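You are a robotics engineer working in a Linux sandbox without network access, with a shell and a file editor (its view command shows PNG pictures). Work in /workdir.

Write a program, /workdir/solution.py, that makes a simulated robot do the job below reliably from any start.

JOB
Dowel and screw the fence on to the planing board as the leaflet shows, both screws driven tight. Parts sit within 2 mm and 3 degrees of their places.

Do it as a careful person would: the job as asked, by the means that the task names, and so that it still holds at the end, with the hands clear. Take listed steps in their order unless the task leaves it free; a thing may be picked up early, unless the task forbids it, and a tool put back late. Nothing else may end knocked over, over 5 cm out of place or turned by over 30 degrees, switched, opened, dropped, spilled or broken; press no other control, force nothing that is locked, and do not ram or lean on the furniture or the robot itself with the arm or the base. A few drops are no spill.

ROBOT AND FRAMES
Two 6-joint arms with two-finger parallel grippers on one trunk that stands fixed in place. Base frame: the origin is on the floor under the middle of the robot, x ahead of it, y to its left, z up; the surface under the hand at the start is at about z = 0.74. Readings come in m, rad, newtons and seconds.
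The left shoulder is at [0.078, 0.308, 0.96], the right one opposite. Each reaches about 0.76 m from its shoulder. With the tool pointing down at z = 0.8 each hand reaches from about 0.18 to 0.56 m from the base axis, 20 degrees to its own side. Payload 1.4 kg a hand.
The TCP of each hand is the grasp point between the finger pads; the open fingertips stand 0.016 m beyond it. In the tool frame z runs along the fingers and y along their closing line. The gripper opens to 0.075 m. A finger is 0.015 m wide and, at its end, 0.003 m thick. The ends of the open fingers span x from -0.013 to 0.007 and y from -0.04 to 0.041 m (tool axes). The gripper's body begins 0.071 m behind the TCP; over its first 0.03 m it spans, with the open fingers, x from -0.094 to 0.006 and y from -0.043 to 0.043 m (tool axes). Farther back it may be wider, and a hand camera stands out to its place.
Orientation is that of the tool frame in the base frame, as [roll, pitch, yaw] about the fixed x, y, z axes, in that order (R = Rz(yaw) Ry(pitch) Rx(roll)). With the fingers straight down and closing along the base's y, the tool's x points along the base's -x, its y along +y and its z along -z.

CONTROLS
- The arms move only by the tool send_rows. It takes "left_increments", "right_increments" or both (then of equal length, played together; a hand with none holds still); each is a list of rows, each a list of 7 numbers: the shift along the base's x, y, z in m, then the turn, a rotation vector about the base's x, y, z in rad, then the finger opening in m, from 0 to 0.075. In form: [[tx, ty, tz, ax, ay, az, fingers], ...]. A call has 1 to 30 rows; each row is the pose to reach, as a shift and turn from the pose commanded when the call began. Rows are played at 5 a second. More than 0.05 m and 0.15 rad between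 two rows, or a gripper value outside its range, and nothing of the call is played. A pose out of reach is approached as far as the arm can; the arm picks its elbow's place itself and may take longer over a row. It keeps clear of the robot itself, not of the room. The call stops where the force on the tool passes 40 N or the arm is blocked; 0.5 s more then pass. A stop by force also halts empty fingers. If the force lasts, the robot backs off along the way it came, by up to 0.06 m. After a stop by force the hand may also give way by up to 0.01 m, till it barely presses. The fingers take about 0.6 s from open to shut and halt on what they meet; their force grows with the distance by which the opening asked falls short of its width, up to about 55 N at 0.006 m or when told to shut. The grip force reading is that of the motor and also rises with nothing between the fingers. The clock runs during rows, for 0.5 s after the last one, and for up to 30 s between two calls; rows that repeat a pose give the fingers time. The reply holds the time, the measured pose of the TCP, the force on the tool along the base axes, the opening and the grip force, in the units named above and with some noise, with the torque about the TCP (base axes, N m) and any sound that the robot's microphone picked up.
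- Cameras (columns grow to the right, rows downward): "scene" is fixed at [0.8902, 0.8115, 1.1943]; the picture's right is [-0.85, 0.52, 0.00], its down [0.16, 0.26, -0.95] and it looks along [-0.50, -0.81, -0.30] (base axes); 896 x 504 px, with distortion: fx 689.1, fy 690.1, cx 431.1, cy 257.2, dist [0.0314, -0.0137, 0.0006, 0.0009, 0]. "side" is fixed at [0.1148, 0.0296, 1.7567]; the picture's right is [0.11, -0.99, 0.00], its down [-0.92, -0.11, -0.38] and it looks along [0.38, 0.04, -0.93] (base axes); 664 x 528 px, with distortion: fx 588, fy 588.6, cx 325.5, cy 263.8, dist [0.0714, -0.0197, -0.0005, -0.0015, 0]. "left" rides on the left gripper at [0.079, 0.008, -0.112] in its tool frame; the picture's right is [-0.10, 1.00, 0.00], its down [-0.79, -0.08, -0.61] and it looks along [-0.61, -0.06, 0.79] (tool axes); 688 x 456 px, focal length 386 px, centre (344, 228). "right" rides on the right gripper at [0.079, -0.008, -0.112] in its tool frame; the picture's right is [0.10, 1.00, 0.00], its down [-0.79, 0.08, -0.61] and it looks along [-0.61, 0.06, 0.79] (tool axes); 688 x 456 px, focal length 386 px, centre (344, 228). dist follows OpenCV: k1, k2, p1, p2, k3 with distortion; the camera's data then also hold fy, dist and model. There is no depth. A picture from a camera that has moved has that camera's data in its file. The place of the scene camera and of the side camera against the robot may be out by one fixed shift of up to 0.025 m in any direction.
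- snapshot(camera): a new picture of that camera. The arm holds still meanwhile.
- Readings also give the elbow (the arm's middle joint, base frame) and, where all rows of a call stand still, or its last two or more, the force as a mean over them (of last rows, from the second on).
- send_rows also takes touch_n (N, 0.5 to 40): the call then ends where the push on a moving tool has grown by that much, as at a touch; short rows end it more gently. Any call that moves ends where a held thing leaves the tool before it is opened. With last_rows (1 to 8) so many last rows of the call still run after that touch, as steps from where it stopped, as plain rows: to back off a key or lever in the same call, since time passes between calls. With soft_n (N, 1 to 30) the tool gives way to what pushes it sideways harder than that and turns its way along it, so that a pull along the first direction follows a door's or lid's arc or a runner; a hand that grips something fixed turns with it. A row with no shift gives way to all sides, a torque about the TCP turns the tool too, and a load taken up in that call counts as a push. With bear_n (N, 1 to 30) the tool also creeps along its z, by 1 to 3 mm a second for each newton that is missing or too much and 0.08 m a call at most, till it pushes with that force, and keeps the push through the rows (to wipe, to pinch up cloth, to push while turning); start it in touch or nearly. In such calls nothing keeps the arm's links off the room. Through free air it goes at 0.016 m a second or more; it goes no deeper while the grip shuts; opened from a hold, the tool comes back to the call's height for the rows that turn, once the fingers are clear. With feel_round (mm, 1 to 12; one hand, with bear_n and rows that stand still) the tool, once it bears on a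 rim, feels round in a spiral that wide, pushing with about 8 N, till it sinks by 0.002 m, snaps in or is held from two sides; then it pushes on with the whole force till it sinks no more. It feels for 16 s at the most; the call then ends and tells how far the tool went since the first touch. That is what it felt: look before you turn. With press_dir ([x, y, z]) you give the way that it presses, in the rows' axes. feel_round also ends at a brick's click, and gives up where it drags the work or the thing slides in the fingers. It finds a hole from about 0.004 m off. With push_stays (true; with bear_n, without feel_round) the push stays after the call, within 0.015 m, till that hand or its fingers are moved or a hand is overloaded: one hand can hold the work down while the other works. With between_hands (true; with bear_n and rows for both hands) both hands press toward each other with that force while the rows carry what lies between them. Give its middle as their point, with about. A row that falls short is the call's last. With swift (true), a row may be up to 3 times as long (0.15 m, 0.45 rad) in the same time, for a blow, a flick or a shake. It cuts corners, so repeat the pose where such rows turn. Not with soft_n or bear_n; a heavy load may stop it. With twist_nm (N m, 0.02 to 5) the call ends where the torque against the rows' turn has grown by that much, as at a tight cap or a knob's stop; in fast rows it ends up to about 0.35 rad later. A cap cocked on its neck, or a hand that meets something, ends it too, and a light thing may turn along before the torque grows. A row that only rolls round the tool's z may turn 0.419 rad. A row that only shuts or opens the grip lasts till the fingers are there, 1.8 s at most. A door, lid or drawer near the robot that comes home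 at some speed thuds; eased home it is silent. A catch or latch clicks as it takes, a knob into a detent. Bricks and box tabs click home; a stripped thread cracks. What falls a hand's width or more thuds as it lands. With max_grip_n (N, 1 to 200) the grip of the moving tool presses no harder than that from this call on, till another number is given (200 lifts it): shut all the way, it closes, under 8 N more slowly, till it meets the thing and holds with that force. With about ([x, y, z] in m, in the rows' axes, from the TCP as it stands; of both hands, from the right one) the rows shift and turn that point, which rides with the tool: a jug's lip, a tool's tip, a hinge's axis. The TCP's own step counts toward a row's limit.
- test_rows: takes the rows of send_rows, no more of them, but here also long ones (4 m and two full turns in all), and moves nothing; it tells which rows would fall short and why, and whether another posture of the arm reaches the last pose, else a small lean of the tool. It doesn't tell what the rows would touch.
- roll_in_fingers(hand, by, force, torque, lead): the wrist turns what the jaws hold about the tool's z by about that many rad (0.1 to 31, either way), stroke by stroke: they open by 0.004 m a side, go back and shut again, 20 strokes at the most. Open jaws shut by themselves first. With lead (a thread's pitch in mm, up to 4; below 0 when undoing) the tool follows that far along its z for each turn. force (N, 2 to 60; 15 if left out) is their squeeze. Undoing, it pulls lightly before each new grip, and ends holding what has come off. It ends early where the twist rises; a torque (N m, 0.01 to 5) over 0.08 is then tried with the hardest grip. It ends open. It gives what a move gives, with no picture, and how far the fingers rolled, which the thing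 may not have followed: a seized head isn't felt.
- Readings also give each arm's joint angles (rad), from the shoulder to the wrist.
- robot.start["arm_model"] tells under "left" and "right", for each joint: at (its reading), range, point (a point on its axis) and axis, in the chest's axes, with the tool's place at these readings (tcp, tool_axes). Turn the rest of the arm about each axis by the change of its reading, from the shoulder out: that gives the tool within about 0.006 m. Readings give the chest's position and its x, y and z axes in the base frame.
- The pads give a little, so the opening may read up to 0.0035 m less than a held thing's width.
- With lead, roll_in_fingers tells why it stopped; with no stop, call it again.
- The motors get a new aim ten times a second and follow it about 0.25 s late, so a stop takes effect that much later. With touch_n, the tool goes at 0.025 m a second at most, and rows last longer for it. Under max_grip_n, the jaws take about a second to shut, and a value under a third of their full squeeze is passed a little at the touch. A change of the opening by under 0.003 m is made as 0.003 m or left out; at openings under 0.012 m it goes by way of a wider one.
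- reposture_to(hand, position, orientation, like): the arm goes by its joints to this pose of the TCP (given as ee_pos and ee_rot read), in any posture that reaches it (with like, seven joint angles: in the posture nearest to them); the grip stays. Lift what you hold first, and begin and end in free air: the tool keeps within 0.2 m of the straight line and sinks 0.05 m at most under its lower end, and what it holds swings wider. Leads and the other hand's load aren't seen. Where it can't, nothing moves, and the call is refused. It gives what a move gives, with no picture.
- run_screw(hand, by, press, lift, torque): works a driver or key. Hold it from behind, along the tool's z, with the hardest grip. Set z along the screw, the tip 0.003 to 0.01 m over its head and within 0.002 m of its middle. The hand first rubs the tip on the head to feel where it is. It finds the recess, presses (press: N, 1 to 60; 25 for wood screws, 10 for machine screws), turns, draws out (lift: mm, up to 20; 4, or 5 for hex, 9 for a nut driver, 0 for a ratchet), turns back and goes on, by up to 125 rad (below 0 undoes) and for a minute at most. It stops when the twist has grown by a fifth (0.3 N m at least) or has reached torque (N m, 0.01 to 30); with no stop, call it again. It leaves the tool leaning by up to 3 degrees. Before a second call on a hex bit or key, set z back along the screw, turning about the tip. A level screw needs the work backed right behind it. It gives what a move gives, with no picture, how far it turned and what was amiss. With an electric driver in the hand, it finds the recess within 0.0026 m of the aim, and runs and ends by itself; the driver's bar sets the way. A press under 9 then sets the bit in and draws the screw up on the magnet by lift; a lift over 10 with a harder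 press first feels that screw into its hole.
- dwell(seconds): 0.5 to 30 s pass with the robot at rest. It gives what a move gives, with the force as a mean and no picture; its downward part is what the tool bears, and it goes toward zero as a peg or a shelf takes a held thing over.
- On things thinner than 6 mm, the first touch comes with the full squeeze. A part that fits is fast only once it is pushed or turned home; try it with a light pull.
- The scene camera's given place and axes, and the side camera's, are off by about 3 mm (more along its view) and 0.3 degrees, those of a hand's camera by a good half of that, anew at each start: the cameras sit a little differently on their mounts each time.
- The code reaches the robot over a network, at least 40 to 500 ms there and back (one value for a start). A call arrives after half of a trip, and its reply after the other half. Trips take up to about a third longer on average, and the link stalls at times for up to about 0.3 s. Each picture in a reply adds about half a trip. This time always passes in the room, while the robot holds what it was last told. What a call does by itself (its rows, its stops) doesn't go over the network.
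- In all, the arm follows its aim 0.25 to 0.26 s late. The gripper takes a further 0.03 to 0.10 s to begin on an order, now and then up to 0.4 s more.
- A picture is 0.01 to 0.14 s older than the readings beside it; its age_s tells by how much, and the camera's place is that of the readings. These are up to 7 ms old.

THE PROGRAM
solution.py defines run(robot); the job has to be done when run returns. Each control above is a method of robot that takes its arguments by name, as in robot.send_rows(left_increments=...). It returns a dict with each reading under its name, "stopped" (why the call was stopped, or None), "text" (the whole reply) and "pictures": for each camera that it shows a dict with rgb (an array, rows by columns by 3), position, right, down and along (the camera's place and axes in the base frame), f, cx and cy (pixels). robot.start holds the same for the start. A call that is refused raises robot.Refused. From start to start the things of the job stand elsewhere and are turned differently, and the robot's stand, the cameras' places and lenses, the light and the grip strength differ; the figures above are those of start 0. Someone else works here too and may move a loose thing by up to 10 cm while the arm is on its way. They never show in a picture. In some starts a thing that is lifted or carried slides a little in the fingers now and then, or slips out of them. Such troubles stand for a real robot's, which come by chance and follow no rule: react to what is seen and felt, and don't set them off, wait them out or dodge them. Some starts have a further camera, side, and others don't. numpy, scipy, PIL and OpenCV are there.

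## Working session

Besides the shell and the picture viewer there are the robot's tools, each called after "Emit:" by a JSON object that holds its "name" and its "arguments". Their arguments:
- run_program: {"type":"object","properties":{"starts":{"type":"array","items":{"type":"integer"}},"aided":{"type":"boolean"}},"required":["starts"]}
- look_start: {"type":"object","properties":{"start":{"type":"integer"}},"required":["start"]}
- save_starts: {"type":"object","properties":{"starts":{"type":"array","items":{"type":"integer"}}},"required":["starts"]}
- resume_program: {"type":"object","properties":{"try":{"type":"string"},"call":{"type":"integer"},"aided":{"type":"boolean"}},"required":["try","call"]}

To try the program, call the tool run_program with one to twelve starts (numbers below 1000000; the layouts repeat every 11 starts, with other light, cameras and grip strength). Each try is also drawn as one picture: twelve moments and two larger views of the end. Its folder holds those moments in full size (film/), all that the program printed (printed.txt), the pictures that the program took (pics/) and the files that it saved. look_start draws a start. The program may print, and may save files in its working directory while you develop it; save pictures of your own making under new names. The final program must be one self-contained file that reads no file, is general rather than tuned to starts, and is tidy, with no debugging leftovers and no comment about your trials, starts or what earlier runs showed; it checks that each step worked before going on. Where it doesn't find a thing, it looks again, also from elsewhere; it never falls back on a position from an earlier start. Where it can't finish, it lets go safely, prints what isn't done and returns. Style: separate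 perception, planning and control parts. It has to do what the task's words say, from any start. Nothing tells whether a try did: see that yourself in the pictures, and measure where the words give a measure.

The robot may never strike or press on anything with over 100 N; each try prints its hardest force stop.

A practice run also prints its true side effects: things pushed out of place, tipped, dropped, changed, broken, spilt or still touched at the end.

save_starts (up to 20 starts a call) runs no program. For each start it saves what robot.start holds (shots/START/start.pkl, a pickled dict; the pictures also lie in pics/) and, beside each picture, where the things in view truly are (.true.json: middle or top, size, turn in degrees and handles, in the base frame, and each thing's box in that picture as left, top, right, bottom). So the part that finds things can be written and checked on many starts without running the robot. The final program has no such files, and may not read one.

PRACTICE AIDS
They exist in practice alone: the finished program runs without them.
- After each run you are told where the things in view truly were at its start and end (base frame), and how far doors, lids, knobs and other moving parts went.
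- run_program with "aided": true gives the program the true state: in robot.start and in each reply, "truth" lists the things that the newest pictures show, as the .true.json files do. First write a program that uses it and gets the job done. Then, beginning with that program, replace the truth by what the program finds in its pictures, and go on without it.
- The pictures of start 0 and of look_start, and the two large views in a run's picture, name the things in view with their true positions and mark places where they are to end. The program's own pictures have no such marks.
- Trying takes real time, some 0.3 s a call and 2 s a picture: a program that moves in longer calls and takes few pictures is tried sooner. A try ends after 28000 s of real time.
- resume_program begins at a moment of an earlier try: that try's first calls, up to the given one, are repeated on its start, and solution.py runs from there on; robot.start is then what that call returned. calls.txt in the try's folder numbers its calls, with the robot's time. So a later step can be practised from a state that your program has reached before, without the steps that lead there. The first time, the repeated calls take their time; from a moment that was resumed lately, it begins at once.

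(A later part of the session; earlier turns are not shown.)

```bash
cd /workdir; cat src/20_view.py
```

```text
# =============================================================================
# Perception: pictures, and fitting the edges of known shapes to them
# =============================================================================

def sample(image, pixels):
    """Bilinear lookup at an array of (column, row) pairs."""
    pixels = np.asarray(pixels, np.float32)
    flat = pixels.reshape(-1, 2)
    padded = np.zeros((-(-len(flat) // 1024) * 1024 or 1024, 2), np.float32)
    padded[:len(flat)] = flat
    found = cv2.remap(image, padded.reshape(-1, 1024, 2), None, cv2.INTER_LINEAR, borderMode=cv2.BORDER_REPLICATE)
    return found.reshape((-1,) + image.shape[2:])[:len(flat)].reshape(pixels.shape[:-1] + image.shape[2:])


def grow(mask, pixels):
    disc = cv2.getStructuringElement(cv2.MORPH_ELLIPSE, (2 * pixels + 1, 2 * pixels + 1))
    return cv2.dilate(mask.astype(np.uint8), disc) > 0


class View:
    """A hand camera's picture, with its colours told apart and the camera's calibrated pose."""

    def __init__(self, picture, read, posture, opening, calibration):
        self.side, self.posture, self.opening, self.calibration = posture.side, posture, opening, calibration
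        self.rgb = picture["rgb"].astype(np.float32)
        self.linear = (self.rgb / 255) ** 2.2
        self.focal = picture["f"]
        self.centre = np.array([picture["cx"], picture["cy"]]) - 0.5
        self.size = np.array(self.rgb.shape[1::-1])
        u, _, v = np.linalg.svd(np.c_[picture["right"], picture["down"], picture["along"]])
        self.given_mount = inverse(read) @ pose(u @ v, picture["position"])
        self.update()
        self.gripper = self._gripper_mask()
        self.hidden = grow(self.gripper, 5)
        self._classify()

    def update(self):
        """Takes over the latest calibration."""
        self.tool = self.calibration.true(self.posture)
        self.mount = self.calibration.mount(self.side, self.given_mount)
        self.camera = self.tool @ self.mount

    def pixels(self, in_camera):
        return self.focal * in_camera[..., :2] / np.maximum(in_camera[..., 2:], 1e-3) + self.centre

    def project(self, points):
        return self.pixels(apply(inverse(self.camera), points))

    def project_held(self, in_tool):
        return self.pixels(apply(inverse(self.mount), in_tool))

    def rays(self, pixels):
        flat = (np.asarray(pixels, float) - self.centre) / self.focal
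        return unit(np.concatenate([flat, np.ones_like(flat[..., :1])], -1)) @ self.camera[:3, :3].T

    def on_level(self, pixels, height):
        """The points at that height which the pixels show."""
        rays = self.rays(pixels)
        return self.camera[:3, 3] + rays * ((height - self.camera[2, 3]) / np.minimum(rays[..., 2:], -1e-3))

    def shows(self, pixels, border=3):
        inside = np.all((pixels >= border) & (pixels <= self.size - 1 - border), -1)
        return inside & (sample(self.hidden.astype(np.float32), pixels) < 0.5)

    def outline(self, pixels):
        """Mask of the convex hull of some pixels."""
        mask = np.zeros(self.rgb.shape[:2], np.uint8)
        corners = np.round(np.clip(np.reshape(pixels, (-1, 2)), -4000, 4000)).astype(np.int32)
        cv2.fillConvexPoly(mask, cv2.convexHull(corners), 1)
        return mask > 0

    def _gripper_mask(self):
        mask = self.outline(self.project_held(list(itertools.product((-0.094, FINGER_NEAR), (-0.046, 0.046), (-0.09, PALM)))))
        for sign in (-1, 1):
            for slab in zip(FINGER, FINGER[1:]):
                corners = [(x, sign * (self.opening / 2 + y), z)
                           for z, thick, far in slab for x in (far, FINGER_NEAR) for y in (0, thick)]
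                mask |= self.outline(self.project_held(corners))
        return mask

    def _classify(self):
        """Colours as log ratios against the bench's green, which takes out the camera's cast."""
        smooth = cv2.GaussianBlur(self.rgb, (0, 0), 0.9) + 4
        red, blue = np.log(smooth[..., 0] / smooth[..., 1]), np.log(smooth[..., 2] / smooth[..., 1])
        palm = self.project_held(np.mgrid[0.006:0.007:1, -0.03:0.03:30j, -0.08:-0.072:6j].reshape(3, -1).T)
        green = np.array([np.median(sample(red, palm)) - 0.19, np.median(sample(blue, palm)) - 0.22])
        level = 3 * np.median(sample(smooth[..., 1].copy(), palm))
        for _ in range(5):
            near = (np.hypot(red - green[0], blue - green[1]) < 0.08) & ~self.hidden
            if near.sum() > 1500:
                green = np.array([red[near].mean(), blue[near].mean()])
                level = np.median(smooth[..., 1][near])
        self.red, self.blue = red - green[0], blue - green[1]
        self.light = np.log(smooth[..., 1] / level)
        seen = ~self.gripper
        self.bench = seen & (np.abs(self.red) < 0.11) & (self.blue < 0.16) & (self.blue > -0.3)
        self.floor = seen & (self.blue > 0.4) & (self.red < 0.1)
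        self.bare = self.bench | self.floor
        self.timber = seen & (self.red > 0.16) & (self.blue < 0.2)
        self.walnut = self.timber & (self.red + 0.85 * self.blue > 0.365) & (self.red > 0.25) & (self.light < 0.35)
        self.wood = self.timber & ~self.walnut
        self.steel = seen & (self.blue > 0.09) & (self.red > 0.08) & (self.red - self.blue < 0.16) & (self.light > 0)
        self.green = seen & (self.red < -0.3) & (self.blue < 0.1)


class Shape:
    """Points along the sharp edges of a solid. Each has the normal of the face it bounds and a way out of that face."""

    def __init__(self):
        self.points, self.normals, self.outward = (np.zeros((0, 3)) for _ in range(3))
        self.rim = np.zeros(0, bool)
        self.sharp = True

    def _add(self, points, normal, outward, rim):
        self.points = np.r_[self.points, points]
        self.normals = np.r_[self.normals, np.broadcast_to(normal, points.shape)]
        self.outward = np.r_[self.outward, np.broadcast_to(outward, points.shape)]
        self.rim = np.r_[self.rim, np.full(len(points), rim)]

    def edge(self, a, b, normal, outward, pitch=0.005):
        count = max(3, int(norm(np.subtract(b, a)) / pitch))
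        share = (np.arange(count)[:, None] + 0.5) / count
        self._add(np.add(a, share * np.subtract(b, a)), normal, outward, False)

    def face(self, low, high, normal, pitch=0.005, skip=()):
        """The four edges of an axis-parallel face."""
        axes = [k for k in range(3) if normal[k] == 0]
        for across, along in (axes, axes[::-1]):
            for sign, level in ((-1, low[across]), (1, high[across])):
                a, b, outward = np.array(low, float), np.array(high, float), np.eye(3)[across] * sign
                a[across] = b[across] = level
                if not any(np.allclose(outward, way) for way in skip):
                    self.edge(a, b, normal, outward, pitch)

    def creases(self, eye):
        """Which points lie between two faces that the eye sees."""
        return self.sharp & (np.sum(unit(eye - self.points) * self.outward, 1) > 0.2)

    def hole(self, centre, radius, count=12):
        angles = np.arange(count) * 2 * np.pi / count
        ring = np.c_[np.cos(angles), np.sin(angles), np.zeros(count)]
        self._add(np.add(centre, radius * ring), UP, -ring, True)

    @classmethod
    def box(cls, size, holes=(), pitch=0.004):
        """A box that stands on the origin, with holes (x, radius) along the middle of its top."""
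        shape = cls()
        x, y, z = size * (0.5, 0.5, 1)
        shape.face((-x, -y, z), (x, y, z), UP, pitch)
        for sign in (-1, 1):
            shape.face((sign * x, -y, 0), (sign * x, y, z), (sign, 0, 0), 2 * pitch, skip=[UP])
            shape.face((-x, sign * y, 0), (x, sign * y, z), (0, sign, 0), 2 * pitch, skip=[UP])
        for along, radius in holes:
            shape.hole((along, 0, z), radius)
        return shape

    @classmethod
    def rod(cls, eye, radius, length):
        """The outline of a round rod along x, as an eye at that place sees it."""
        shape, axis = cls(), np.array([1.0, 0, 0])
        shape.sharp = False
        toward = unit(eye * (0, 1, 1))
        side = np.cross(axis, toward)
        angles = np.linspace(-1, 1, 5)[:, None]
        for sign in (-1, 1):
            half = axis * (length / 2 - 0.001)
            shape.edge(sign * radius * side - half, sign * radius * side + half, toward, sign * side, 0.002)
            ring = np.cos(angles) * toward + np.sin(angles) * side
            end = sign * axis * (length / 2 - 0.0004)
            if sign * unit(eye - end)[0] > 0.1:
                shape._add(end - radius * ring, sign * axis, -ring, False)
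            else:
                shape._add(end + radius * ring, ring, sign * axis, False)
        return shape


class Fit:
    """A shape's pose in the tool frame, and how well the picture bears it out."""

    def __init__(self, view, in_tool, information, expected, matched, scatter):
        self.in_tool, self.information, self.world = in_tool, information, view.tool @ in_tool
        self.expected, self.matched, self.scatter = expected, matched, scatter
        self.share = matched / max(expected, 1)
        self.score = matched * self.share


def find_edges(view, pixels, across, reach, inside, outside):
    """Looks along each normal for the step from an inside to an outside mask; gives its offset and whether it was found."""
    steps = np.arange(-reach - 3, reach + 3.01, 0.5)
    line = pixels[:, None] + steps[None, :, None] * across[:, None]
    along = across[:, None, ::-1] * [1, -1]
    colour = sum(sample(view.linear, line + k * along) for k in (-1, 0, 1)) / 3
    change = colour[:, 2:] - colour[:, :-2]
    root = np.sqrt(colour + 1e-3)
    strength = np.linalg.norm(root[:, 2:] - root[:, :-2], axis=-1)
    peak = np.zeros_like(strength, bool)
    peak[:, 5:-5] = (strength[:, 5:-5] >= strength[:, 4:-6]) & (strength[:, 5:-5] >= strength[:, 6:-4])
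    middle = line[:, 1:-1]
    peak &= sample(inside, middle - 2.2 * across[:, None]) > 0.5
    peak &= sample(outside, middle + 2.2 * across[:, None]) > 0.5
    score = peak * np.minimum(strength, 0.15) * np.exp(-0.5 * (steps[1:-1] / reach) ** 2)
    best, rows = np.clip(np.argmax(score, 1), 4, score.shape[1] - 5), np.arange(len(pixels))
    window = change[rows[:, None], best[:, None] + np.arange(-4, 5)]
    weights = np.einsum("nkc,nc->nk", window, unit(window[:, 4]))
    weights = np.maximum(weights - 0.35 * weights[:, 4:5], 0)
    weights[:, 5:] *= np.cumprod(weights[:, 5:] > 0, 1)
    weights[:, 3::-1] *= np.cumprod(weights[:, 3::-1] > 0, 1)
    offset = steps[1:-1][best] + 0.5 * (weights @ np.arange(-4, 5)) / (weights.sum(1) + 1e-12)
    return offset, (score[rows, best] > 0) & (strength[rows, best] > 0.018)


def fit_shape(view, shape, in_tool, covariance, inside, outside=None, reaches=(8, 5, 3, 2, 2), covered=None):
    """Refines a shape's pose in the tool frame from its edges, with a Gaussian prior on a twist about the TCP."""
    prior, start = np.linalg.inv(covariance), in_tool
    to_camera = inverse(view.mount)
    inside = inside.astype(np.float32)
    outside = np.ones_like(inside) if outside is None else outside.astype(np.float32)
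    anything = np.ones_like(inside)
    for reach in reaches:
        frame = to_camera @ in_tool
        points = apply(frame, shape.points)
        normals, outward = shape.normals @ frame[:3, :3].T, shape.outward @ frame[:3, :3].T
        pixels = view.pixels(points)
        tangent = unit(view.pixels(points + 1e-4 * np.cross(normals, outward)) - pixels)
        across = tangent[:, ::-1] * [1, -1]
        across *= np.sign(np.sum((view.pixels(points + 1e-4 * outward) - pixels) * across, 1))[:, None]
        use = (np.sum(unit(points) * normals, 1) < -0.08) & (points[:, 2] > 0.03) & view.shows(pixels)
        use &= ~shape.rim | (reach <= 3)
        if covered is not None:
            use &= sample(covered.astype(np.float32), pixels) < 0.5
        if use.sum() < 6:
            return Fit(view, start, np.zeros((6, 6)), int(use.sum()), 0, 9.0)
        crease = shape.creases(apply(inverse(frame), np.zeros(3)))
        pixels, across, kind = pixels[use], across[use], np.where(shape.rim, 2, crease)[use]
        offset, found = np.zeros(len(kind)), np.zeros(len(kind), bool)
        for index in np.unique(kind):
            some = kind == index
            beyond = (outside, inside, anything)[index]
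            offset[some], found[some] = find_edges(view, pixels[some], across[some], reach, inside, beyond)
        edges = pixels + offset[:, None] * across
        found &= view.shows(edges)
        for _ in range(3):
            held = apply(in_tool, shape.points[use])
            seen = apply(to_camera, held)
            miss = np.sum((view.pixels(seen) - edges) * across, 1)
            pull = np.c_[across, -np.sum(across * seen[:, :2], 1) / seen[:, 2]] * (view.focal / seen[:, 2:]) @ to_camera[:3, :3]
            jacobian = np.c_[pull, np.cross(held, pull)]
            weight = found / (1 + (miss / (0.25 * reach)) ** 2) / 0.5 ** 2
            information = jacobian.T @ (jacobian * weight[:, None])
            gradient = jacobian.T @ (weight * miss) + prior @ twist_log(in_tool @ inverse(start))
            in_tool = twist_exp(-np.linalg.solve(information + prior, gradient)) @ in_tool
    good = found & (np.abs(miss) < 0.9)
    fit = Fit(view, in_tool, information, int(use.sum()), int(good.sum()), np.median(np.abs(miss[found])) if found.any() else 9.0)
    fit.edges, fit.good = edges, good
    return fit


def align_roughly(view, shape, in_tool, covariance, evidence, margin):
    """Cross-entropy search for the pose at which the outline has evidence inside it and none outside."""
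    random = np.random.default_rng(0)
    to_camera, mean, prior = inverse(view.mount), np.zeros(6), np.linalg.inv(covariance)
    eye = apply(inverse(in_tool), view.mount[:3, 3])
    keep = np.flatnonzero(~shape.rim & ~shape.creases(eye) & (np.sum((eye - shape.points) * shape.normals, 1) > 0))[::2]
    scale = view.focal / norm(eye)
    for band in np.geomspace(margin, 0.003, 7):
        blurred = cv2.GaussianBlur(evidence.astype(np.float32), (0, 0), 0.4 * band * scale)
        blurred[[0, -1]] = blurred[:, [0, -1]] = 0
        twists = random.multivariate_normal(mean, covariance, 500)
        turns = Rotation.from_rotvec(twists[:, 3:]).as_matrix()
        score = -0.5 * np.einsum("ni,ij,nj->n", twists, prior, twists)
        for sign in (1, -1):
            points = apply(in_tool, shape.points[keep] - sign * band * shape.outward[keep])
            placed = points @ turns.transpose(0, 2, 1) + twists[:, None, :3]
            score += sign * sample(blurred, view.pixels(apply(to_camera, placed))).sum(1)
        best = twists[np.argsort(-score)[:35]]
        mean, covariance = best.mean(0), 1.4 * np.cov(best.T) + 1e-12 * np.eye(6)
    return twist_exp(mean) @ in_tool


def lying(view, frame, shift, turn, doubt=1.0):
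    """Covariance, in the tool frame, of a thing that lies flat: it may have slid and turned, and the arm has its doubt."""
    lever = adjoint(inverse(view.tool) @ frame)
    slide = spread((shift, shift, 0), (0, 0, turn))
    return lever @ slide @ lever.T + spread(0.0015 * doubt, 0.3 * DEG * doubt)


def locate(view, shape, frame, covariance, inside, evidence, covered=None):
    """The best fit of a shape near a pose in the base frame."""
    in_tool = inverse(view.tool) @ frame
    fit = fit_shape(view, shape, in_tool, covariance, inside, covered=covered)
    for margin in (0.008, 0.02):
        if fit.share < 0.93:
            rough = align_roughly(view, shape, in_tool, covariance, evidence, margin)
            other = fit_shape(view, shape, rough, covariance, inside, covered=covered)
            fit = max(fit, other, key=lambda f: f.score)
    return fit


class Plan:
    """A grid over the bench, seen from above: rows run along x, columns along y."""

    CELL = 0.0025
    CORNER = np.array([0.15, -0.6])
    SHAPE = (320, 460)

    @classmethod
    def places(cls, cells):
        return cls.CORNER + cls.CELL * np.asarray(cells)

    @classmethod
    def cells(cls, points):
        return (np.asarray(points)[..., :2] - cls.CORNER) / cls.CELL

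    @classmethod
    def warp(cls, view, image, height):
        """What an image of the view shows on the level at that height; zero where it shows nothing."""
        level = np.array([[0, cls.CELL, cls.CORNER[0]], [cls.CELL, 0, cls.CORNER[1]], [0, 0, height], [0, 0, 1]])
        lens = np.array([[view.focal, 0, view.centre[0]], [0, view.focal, view.centre[1]], [0, 0, 1]])
        matrix = lens @ inverse(view.camera)[:3] @ level
        rows, columns = np.ogrid[:cls.SHAPE[0], :cls.SHAPE[1]]
        ahead = matrix[2, 0] * columns + matrix[2, 1] * rows + matrix[2, 2] > 0.02
        return ahead * cv2.warpPerspective(image.astype(np.float32), matrix, cls.SHAPE[::-1],
                                           flags=cv2.INTER_LINEAR | cv2.WARP_INVERSE_MAP)

    @classmethod
    def footprint(cls, frame, size):
        corners = apply(frame, np.array([(-1, -1, 0), (1, -1, 0), (1, 1, 0), (-1, 1, 0)]) * size / 2)
        mask = np.zeros(cls.SHAPE, np.uint8)
        cv2.fillConvexPoly(mask, np.round(16 * cls.cells(corners)[:, ::-1]).astype(np.int32), 1, shift=4)
        return mask > 0


def search_box(views, votes, size, count, height=TABLE):
    """The likeliest places for a box that lies at that height. Votes gives a view's pixels for (1) and against (-1)."""
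    levels = [Plan.warp(view, votes(view), height + size[2]) for view in views]
    against = np.min(levels, 0)
    evidence = np.where(against < -0.5, against, np.max(levels, 0))[::2, ::2].astype(np.float32)
    cell, ring = 2 * Plan.CELL, 0.015
    half = int((np.hypot(*size[:2]) / 2 + 2 * ring) / cell)
    grid = np.stack(np.mgrid[-half:half + 1, -half:half + 1], -1) * cell
    yaws, scores = np.arange(-90, 90, 4) * DEG, []
    for yaw in yaws:
        outside = np.max(np.abs(grid @ rot_z(yaw)[:2, :2]) - size[:2] / 2, -1)
        inner, outer = outside < 0, (outside > 0) & (outside < ring)
        scores.append(cv2.filter2D(evidence, -1, inner / inner.sum() - 0.5 * outer / outer.sum(), borderType=cv2.BORDER_CONSTANT))
    best, turn = np.max(scores, 0), np.argmax(scores, 0)
    peaks = np.argwhere((best == ndimage.maximum_filter(best, 7)) & (best > 0.4))
    peaks = sorted(map(tuple, peaks), key=lambda peak: -best[peak])[:count]
    return [flat_pose(*Plan.places(2 * np.array(peak)), yaws[turn[peak]], height) for peak in peaks]
```

```bash
cd /workdir; cat src/22_things.py src/24_scene.py
```

```text
# =============================================================================
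# Perception: the things of the job
# =============================================================================

# Each box has its frame's origin under its middle; a dowel's is in its middle, with x along it.
BED_SIZE = np.array([0.19, 0.26, 0.024])
BED_STEP, BED_REBATE = -0.045, 0.016
BED_TOP = TABLE + BED_SIZE[2]
FENCE_SIZE = np.array([0.14, 0.04, 0.022])
FENCE_SEAT = pose(place=(0.025, -0.085, BED_SIZE[2]))
SCREW_HOLES = np.array([(-0.020, 0, FENCE_SIZE[2]), (0.020, 0, FENCE_SIZE[2])])
DOWEL_HOLES = apply(FENCE_SEAT, [(-0.053, 0, 0), (0.053, 0, 0)])
DOWEL_RADIUS, DOWEL_LENGTH = 0.004, 0.030
DOWEL_SIZE = np.array([DOWEL_LENGTH, 2 * DOWEL_RADIUS, 2 * DOWEL_RADIUS])
DOWEL_SKIN = np.array([(x * DOWEL_LENGTH, DOWEL_RADIUS * np.cos(a), DOWEL_RADIUS * np.sin(a))
                       for x in (-0.49, 0.49) for a in np.arange(12) * np.pi / 6])
STAND_SIZE = np.array([0.12, 0.03, 0.032])
STAND_HEADS = np.array([(0.015, 0, 0.041), (0.045, 0, 0.041)])
HEAD_RADIUS, SCREW_LENGTH = 0.004, 0.036
BLOCK_SIZE = np.array([0.19, 0.07, 0.07])
BLOCK_BIT = np.array([-0.0425, 0.0, 0.006])
DRIVER_BODY = (0.115, 0.220)


def bed_shape():
    shape = Shape()
    x, y, z = BED_SIZE * (0.5, 0.5, 1)
    shape.face((BED_STEP, -y, z), (x, y, z), UP)
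    shape.face((-x, -y, BED_REBATE), (BED_STEP, y, BED_REBATE), UP, skip=[(1, 0, 0)])
    for sign in (-1, 1):
        shape.edge((sign * x, -y, 0), (sign * x, y, 0), (sign, 0, 0), -UP, 0.01)
        shape.edge((-x, sign * y, 0), (x, sign * y, 0), (0, sign, 0), -UP, 0.01)
    for centre in DOWEL_HOLES:
        shape.hole(centre, DOWEL_RADIUS)
    for centre in apply(FENCE_SEAT, SCREW_HOLES * (1, 1, 0)):
        shape.hole(centre, 0.00135, 6)
    return shape


def corners(frame, size):
    return apply(frame, np.array(list(itertools.product((-0.5, 0.5), (-0.5, 0.5), (0, 1)))) * size)


def box_skin(size):
    """Points over a box's foot and top."""
    return np.mgrid[-0.5:0.5:7j, -0.5:0.5:2j, 0:1:2j].reshape(3, -1).T * size


def flattened(frame, height=TABLE):
    return flat_pose(*frame[:2, 3], yaw_of(frame), height)


def share_of(view, mask, points, least=0.3):
    """How much of the points that the view shows lies on the mask; None if it shows too few."""
    pixels = view.project(points)
    shown = view.shows(pixels)
    return float(sample(mask.astype(np.float32), pixels[shown]).mean()) if shown.mean() > least else None


class Box:
    """A box-like thing, and how to find it in views."""

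    def __init__(self, name, size, shape, colour, least):
        self.name, self.size, self.shape, self.colour, self.least = name, size, shape, colour, least

    def top(self, frame):
        grid = np.mgrid[-0.4:0.4:9j, -0.3:0.3:3j, 1:1:1j].reshape(3, -1).T
        return apply(frame, grid * self.size)

    def votes(self, view):
        """The pixels that speak for it (1) and against it (-1)."""
        return 1.0 * view.timber - view.bench

    def plausible(self, view, frame):
        return (share_of(view, getattr(view, self.colour), self.top(frame), 0.1) or 0) > 0.45

    def spot(self, view, frame, shift=0.003, turn=2 * DEG, doubt=1.0, covered=None):
        """Its fit near a pose, or None."""
        fit = locate(view, self.shape, frame, lying(view, frame, shift, turn, doubt), view.timber, self.votes(view), covered)
        return fit if fit.share > self.least and fit.matched > 35 and self.plausible(view, fit.world) else None

    def guesses(self, views):
        found = search_box(views, lambda view: 1.0 * view.wood - view.bare, self.size, 3)
        return [frame @ pose(rot_z(turn)) for frame in found for turn in (0, np.pi)]

    def search(self, views, doubt=2.0):
        """Its best fit anywhere, or None."""
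        fits = []
        for frame in self.guesses(views):
            shown = [view for view in views if self.plausible(view, frame)]
            shown.sort(key=lambda view: -self._sight(view, frame))
            fits += [self.spot(view, frame, 0.006, 4 * DEG, doubt) for view in shown[:2]]
        return max(filter(None, fits), key=lambda fit: fit.score, default=None)

    def _sight(self, view, frame):
        ray = frame[:3, 3] - view.camera[:3, 3]
        return view.shows(view.project(apply(frame, self.shape.points))).mean() ** 2 * -ray[2] / norm(ray) ** 1.5


class Fence(Box):
    def guesses(self, views):
        return [frame for height in (TABLE, BED_TOP) for frame in search_box(views, self.votes, self.size, 2, height)]

    def held(self, view, expected):
        """Its fit between the fingers, or None."""
        fit = locate(view, self.shape, view.tool @ expected, spread((0.004, 0.001, 0.004), (1 * DEG, 4 * DEG, 1 * DEG)),
                     view.timber, self.votes(view))
        return fit if fit.share > self.least and fit.matched > 25 else None

    def votes(self, view):
        return 1.0 * view.walnut - (view.bare | (view.wood & (view.light > 0.3)))


class Stand(Box):
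    """The screws' stand. Other parts have its size, so it is known by the heads that it still holds."""

    def plausible(self, view, frame):
        return super().plausible(view, frame) and any(find_head(view, head) is not None for head in apply(frame, STAND_HEADS))

    def guesses(self, views):
        found = search_box(views, lambda view: 1.0 * (view.timber | view.steel) - view.bare, self.size, 40)
        return [frame @ pose(rot_z(turn)) for frame in found for turn in (0, np.pi)]


class Block(Box):
    """The tool block, known by the electric driver's green body above it."""

    def guesses(self, views):
        evidence = sum(Plan.warp(view, 2.0 * view.green - ~view.hidden, TABLE + height)
                       for view in views for height in (0.13, 0.16, 0.19, 0.215))
        evidence = ndimage.uniform_filter(evidence, 15)
        if evidence.max() < 1.5:
            return []
        place = Plan.places(np.unravel_index(np.argmax(evidence), evidence.shape))
        frames = [flat_pose(*place, yaw) @ pose(place=-BLOCK_BIT * (1, 1, 0)) for yaw in np.arange(0, 360, 6) * DEG]
        tops = sum(Plan.warp(view, view.wood * 1.0 - 2 * view.bench, TABLE + self.size[2]) for view in views)
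        return [max(frames, key=lambda frame: tops[Plan.footprint(frame, self.size)].sum())]


BED = Box("bed", BED_SIZE, bed_shape(), "wood", 0.8)
FENCE = Fence("fence", FENCE_SIZE, Shape.box(FENCE_SIZE, [(x, 0.004) for x in SCREW_HOLES[:, 0]]), "walnut", 0.55)
STAND = Stand("stand", STAND_SIZE, Shape.box(STAND_SIZE, [(-0.045, 0.004), (-0.015, 0.004)]), "timber", 0.55)
BLOCK = Block("block", BLOCK_SIZE, Shape.box(BLOCK_SIZE, pitch=0.006), "timber", 0.5)


def find_fingertips(views):
    """The pixel of the shut fingers' apex; they are what stays dark from view to view."""
    left, top = np.round(views[0].project_held(FINGERTIP)).astype(int) - (25, 18)
    patch = np.max([view.rgb[top:top + 50, left:left + 50, 0] for view in views], 0)
    dark, light = np.percentile(patch[40:], 10), np.median(patch[:6])
    cover = np.clip((light - patch) / (light - dark + 1e-6), 0, 1)
    solid = cover > 0.6
    rows = np.flatnonzero(solid.sum(1) >= 3)
    if light < 1.6 * dark or not len(rows) or not 6 < rows[0] < 32 or solid[rows[0] + 3].sum() > 18:
        return None
    return np.array([left + np.nonzero(solid[rows[0] + 1:rows[0] + 5])[1].mean(), top + rows[0] - 0.5])


def find_head(view, near, within=0.007):
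    """The middle of a screw's head near a point and at its height, or None."""
    cell = 0.0005
    span = int((within + 2 * HEAD_RADIUS) / cell)
    grid = np.stack(np.mgrid[-span:span + 1, -span:span + 1], -1) * cell
    pixels = view.project(near + np.pad(grid, ((0, 0), (0, 0), (0, 1))))
    if view.shows(pixels[span - 10:span + 11, span - 10:span + 11]).mean() < 0.9:
        return None
    radius = np.linalg.norm(grid, axis=-1)
    disc, ring = radius < HEAD_RADIUS, (radius > 1.3 * HEAD_RADIUS) & (radius < 1.9 * HEAD_RADIUS)
    score = cv2.filter2D(sample(view.steel.astype(np.float32), pixels), -1, disc / disc.sum() - ring / ring.sum())
    score[radius > within] = 0
    if score.max() < 0.4:
        return None
    best = score > 0.9 * score.max()
    return near + np.r_[grid[best].mean(0), 0]


def fit_dowel(view, frame, shift, turn, on_bench):
    """The fit of a dowel that lies near a pose."""
    shape = Shape.rod(apply(inverse(frame), view.camera[:3, 3]), DOWEL_RADIUS, DOWEL_LENGTH)
    masks = (~view.bench, ~view.timber) if on_bench else (~view.gripper, None)
    return fit_shape(view, shape, inverse(view.tool) @ frame, lying(view, frame, shift, turn, 0.05), *masks, reaches=(4, 3, 2, 2))


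def dowels_on_bench(view):
    """Fits of the small wooden things on the bench that have a dowel's size."""
    height = TABLE + DOWEL_RADIUS
    count, labels, stats, _ = cv2.connectedComponentsWithStats(view.timber.astype(np.uint8))
    fits = []
    for label in range(1, count):
        if not 40 < stats[label, cv2.CC_STAT_AREA] < 6000:
            continue
        blob = labels == label
        around = grow(blob, 5) & ~grow(blob, 2)
        pixels = np.argwhere(blob)[:, ::-1].astype(float)
        if view.bench[around].mean() < 0.6 or not view.shows(pixels).all():
            continue
        points = view.on_level(pixels, height)
        if np.ptp(points, axis=0).max() > 0.07:
            continue
        middle = points.mean(0)
        for axis in np.linalg.svd(points - middle, full_matrices=False)[2][:2]:
            fit = fit_dowel(view, flat_pose(*middle[:2], np.arctan2(axis[1], axis[0]), height), 0.003, 15 * DEG, True)
            outline = view.outline(view.project(apply(fit.world, DOWEL_SKIN)))
            fit.overlap = (outline & blob).sum() / (outline | blob).sum()
            if fit.overlap > 0.62 and fit.share > 0.5:
                fits.append(fit)
                break
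    return fits


def dowel_on_bed(view, bed, taken):
    """The fit of a dowel that lies on the bed, or None. Wood on wood shows only by its shading."""
    cell = 0.001
    half = (BED_SIZE[:2] / 2 / cell).astype(int)
    grid = np.stack(np.mgrid[-half[0]:half[0] + 1, -half[1]:half[1] + 1], -1) * cell
    level = np.where(grid[..., :1] < BED_STEP, BED_REBATE, BED_SIZE[2]) + DOWEL_RADIUS
    pixels = view.project(apply(bed, np.concatenate([grid, level], -1)))
    usable = view.shows(pixels) & (sample(view.timber.astype(np.float32), pixels) > 0.5)
    for hole in taken:
        usable &= np.linalg.norm(grid - hole[:2], axis=-1) > 0.014
    flat = sample(view.rgb, pixels)
    flat[~usable] = np.median(flat[usable], 0) if usable.any() else 0
    flat = flat.astype(np.uint8)
    odd = np.abs(np.log((flat + 4.0) / (cv2.medianBlur(flat, 25) + 4.0))).mean(-1)
    odd = (np.minimum(odd, 0.2) * usable).astype(np.float32)
    near = np.stack(np.mgrid[-26:27, -26:27], -1) * cell
    yaws, scores = np.arange(0, 180, 10) * DEG, []
    for yaw in yaws:
        along, across = np.abs(near @ rot_z(yaw)[:2, :2]).transpose(2, 0, 1)
        inner = (along < 0.015) & (across < 0.004)
        ends, sides = (along > 0.018) & (along < 0.026) & (across < 0.004), (along < 0.015) & (np.abs(across - 0.01) < 0.003)
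        scores.append(cv2.filter2D(odd, -1, inner / inner.sum() - 0.7 * ends / ends.sum() - 0.7 * sides / sides.sum()))
    best, turn = np.max(scores, 0), np.argmax(scores, 0)
    peaks = np.argwhere((best == ndimage.maximum_filter(best, 15)) & (best > 0.03))
    fits = []
    for peak in sorted(map(tuple, peaks), key=lambda peak: -best[peak])[:3]:
        guess = bed @ flat_pose(*grid[peak], yaws[turn[peak]], level[peak][0])
        fits += [fit_dowel(view, guess @ pose(place=(x, y, 0)), 0.002, 6 * DEG, False)
                 for x in (-0.002, 0.002) for y in (-0.0015, 0, 0.0015)]
    return max((fit for fit in fits if fit.share > 0.6 and fit.matched > 20), key=lambda fit: fit.score, default=None)


def held_dowel(view, expected):
    """A dowel's pose in the tool frame, seen end on between the fingers and over the bench; None if it sits askew."""
    cell, span, face = 0.0001, 130, 0.00285
    across = np.array([0.0, 1.0, 0.0])
    axes = np.array([np.cross(expected[:3, 0], across), across])
    grid = np.stack(np.mgrid[-span:span + 1, -60:61], -1) * cell
    pixels = view.project_held(apply(expected, (-DOWEL_LENGTH / 2, 0, 0)) + grid @ axes)
    radius = np.linalg.norm(np.mgrid[-40:41, -40:41] * cell, axis=0)
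    inner, outer = np.abs(radius - face + 0.0004) < 0.0004, np.abs(radius - face - 0.0004) < 0.0004
    score = cv2.filter2D(np.sqrt(sample(view.rgb[..., 0].copy(), pixels) / 255), -1, inner / inner.sum() - outer / outer.sum())
    score[:, :40] = score[:, -40:] = 0
    row, column = np.unravel_index(np.argmax(score), score.shape)
    labels, _ = ndimage.label(sample(view.red, pixels[:, column - 15:column + 16]).mean(1) > 0.17)
    extent = np.sum(labels == labels[row]) * cell
    note("held", mm(extent), mm(grid[row, column]), round(float(score.max()), 3))
    if not labels[row] or not 0.0055 < extent < 0.0098:
        return None
    return shifted(expected, grid[row, column] @ axes)


class Scene:
    """What is known of the bench: where the things are, and how high the rest stands."""

    LEVELS = (0.036, 0.024, 0.012, 0.0)
    UNSEEN = 0.048

    def __init__(self, calibration):
        self.calibration = calibration
        self.frames = {}
        self.dowels = []
        self.filled = []
        self.driver_home = True
        self.clutter = np.full(Plan.SHAPE, self.UNSEEN, np.float32)
        self.green = np.zeros(Plan.SHAPE, bool)

    def __getitem__(self, box):
        return self.frames.get(box.name)

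    def place(self, box, frame):
        """Notes where a box lies; it is no longer part of the clutter."""
        on_bed = box is FENCE and self.over_bed(frame[:3, 3])
        self.frames[box.name] = flattened(frame, BED_TOP if on_bed else TABLE)
        self.clutter[Plan.footprint(frame, box.size + 0.014)] = 0

    def over_bed(self, point):
        return self[BED] is not None and bool(np.all(np.abs(apply(inverse(self[BED]), point)[:2]) < BED_SIZE[:2] / 2))

    def bed_points(self):
        """Points over the bed and over the strip before it."""
        grid = np.mgrid[-0.8:0.5:4j, -0.5:0.5:4j, 1:1:1j].reshape(3, -1).T
        return apply(self[BED], grid * BED_SIZE)

    def sight_bed(self, view, covered=None):
        """The bed's pose as a near view shows it."""
        fit = BED.spot(view, self[BED], covered=covered)
        if fit is None:
            raise Trouble("the bed is no longer where it was")
        note("bed", fit.matched, fit.expected, mm(fit.world[:3, 3] - self[BED][:3, 3]), dg(difference(fit.world, self[BED])[3:]))
        self.place(BED, fit.world)
        return fit.world

    def forget_dowel(self, dowel):
        self.dowels = [other for other in self.dowels if other is not dowel]

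    def sight_dowel(self, view, dowel):
        """A loose dowel's pose as a near view shows it."""
        fits = [fit for fit in dowels_on_bench(view) if gap(fit.world, dowel)[0] < 0.015]
        fit = fits[0] if fits else fit_dowel(view, dowel, 0.003, 5 * DEG, not self.over_bed(dowel[:3, 3]))
        if fit.share < 0.4:
            if (share_of(view, view.bench, apply(dowel, DOWEL_SKIN / 2)) or 0) > 0.5:
                raise Trouble("the dowel is no longer where it was")
            return dowel
        seen = flat_pose(*fit.world[:2, 3], yaw_of(dowel) + wrap(yaw_of(fit.world) - yaw_of(dowel), np.pi), dowel[2, 3])
        self.forget_dowel(dowel)
        self.dowels.append(seen)
        return seen

    def sight_dowel_on_bed(self, view, bed):
        """The pose of a dowel that lies on the bed, from a view and the bed's fit in it; or None."""
        self.dowels = [other for other in self.dowels if not self.over_bed(other[:3, 3])]
        fit = dowel_on_bed(view, bed.world, DOWEL_HOLES)
        if fit is None:
            return None
        local = inverse(bed.world) @ fit.world
        level = BED_REBATE if local[0, 3] < BED_STEP else BED_SIZE[2]
        self.dowels.append(self[BED] @ flattened(local, level + DOWEL_RADIUS))
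        note("on bed", mm(local[:3, 3]), dg(yaw_of(local)), round(fit.share, 2))
        return self.dowels[-1]

    def carve(self, view):
        """Where the bench shows, nothing stands in the line of sight."""
        bare = ~grow(~view.bare, 1)
        for level in self.LEVELS:
            seen = Plan.warp(view, bare, TABLE + level) > 0.5
            self.clutter[seen] = np.minimum(self.clutter[seen], level)
        self.green |= Plan.warp(view, ~grow(~view.bench, 2), TABLE) > 0.5

    def bare_spots(self, near):
        """Points of the bench with only bench round them, the nearest first."""
        free = ~grow(~self.green | (self.heights() > 0), 7)
        spots = Plan.places(6 * np.argwhere(free[::6, ::6]))
        spots = np.c_[spots, np.full(len(spots), TABLE)]
        return spots[np.argsort(np.linalg.norm(spots - near, axis=1))]

    def calibrate(self, view):
        """Fits the bed in a view, if it shows well, and improves the calibration by it."""
        doubt = (8, 4, 3)[min(2, self.calibration.count(view.side))]
        fit = None
        if self[BED] is not None:
            if view.shows(view.project(apply(self[BED], BED.shape.points))).mean() < 0.3:
                return
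            fit = BED.spot(view, self[BED], 0.001, 0.2 * DEG, doubt)
        fit = fit or BED.search([view], doubt)
        if fit and fit.share > 0.87:
            self.frames[BED.name] = self.calibration.add_bed(view, fit)

    def take_stock(self, views, boxes):
        """Looks for these boxes and for the loose dowels in the views of a survey."""
        for view in views:
            view.update()
            self.carve(view)
        self.clutter[:np.argmax(self.green.sum(1) > 60)] = 0
        for box in boxes:
            fit = box.search(views)
            if fit:
                self.place(box, fit.world)
        if self[BED] is not None:
            self.place(BED, self[BED])
            self.dowels = self._loose_dowels(views)

    def _loose_dowels(self, views):
        sightings = [(view, fit) for view in views for fit in dowels_on_bench(view)]
        sightings.sort(key=lambda pair: norm(pair[1].world[:3, 3] - pair[0].camera[:3, 3]) / pair[1].overlap ** 2)
        found = []
        for view, fit in sightings:
            frame = flattened(fit.world, TABLE + DOWEL_RADIUS)
            core = apply(frame, np.outer((-0.006, 0, 0.006), (1, 0, 0)))
            later = views[views.index(view) + 1:]
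            gone = any((share_of(other, ~grow(~other.bench, 6), core) or 0) > 0.9 for other in later)
            if not gone and self._could_be_dowel(frame) and all(gap(frame, other)[0] > 0.015 for other in found):
                found.append(frame)
        return found

    def _could_be_dowel(self, frame):
        place = frame[:3, 3]
        return place[0] < 0.8 and not self.over_bed(place) and self.clutter[self._cell(place)] < self.UNSEEN

    @staticmethod
    def _cell(point):
        return tuple(np.clip(np.round(Plan.cells(point)).astype(int), 0, np.array(Plan.SHAPE) - 1))

    def heights(self, without=None):
        """How high things stand over the bench, with some margin round them. One thing may be left out."""
        heights = cv2.morphologyEx(self.clutter, cv2.MORPH_OPEN, np.ones((5, 5), np.uint8))

        def stamp(frame, size, top):
            covered = Plan.footprint(frame, np.array([*size[:2], 0]))
            heights[covered] = np.maximum(heights[covered], top)

        for frame in self.dowels:
            if frame is not without:
                stamp(frame, DOWEL_SIZE, frame[2, 3] + DOWEL_RADIUS - TABLE)
        if self[BED] is not None:
            stamp(self[BED], BED_SIZE, BED_REBATE)
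            stamp(self[BED] @ pose(place=((BED_SIZE[0] / 2 + BED_STEP) / 2, 0, 0)),
                  (BED_SIZE[0] / 2 - BED_STEP, BED_SIZE[1]), BED_SIZE[2])
            for hole in self.filled:
                stamp(self[BED] @ pose(place=DOWEL_HOLES[hole]), (0.008, 0.008), BED_SIZE[2] + DOWEL_LENGTH / 2)
        for box, extra in ((FENCE, 0), (STAND, 0.009), (BLOCK, 0)):
            if self[box] is not None and box is not without:
                stamp(self[box], box.size, self[box][2, 3] - TABLE + box.size[2] + extra)
        if self[BLOCK] is None:
            stamp(flat_pose(0.7, -0.35, 0), (0.4, 0.45), 0.24)
        else:
            stamp(self[BLOCK] @ pose(place=-BLOCK_BIT), (0.055, 0.055), 0.205)
            if self.driver_home and without is not BLOCK:
                stamp(self[BLOCK] @ pose(place=BLOCK_BIT), (0.07, 0.085), 0.235)
        return cv2.dilate(heights, cv2.getStructuringElement(cv2.MORPH_ELLIPSE, (5, 5)))
```

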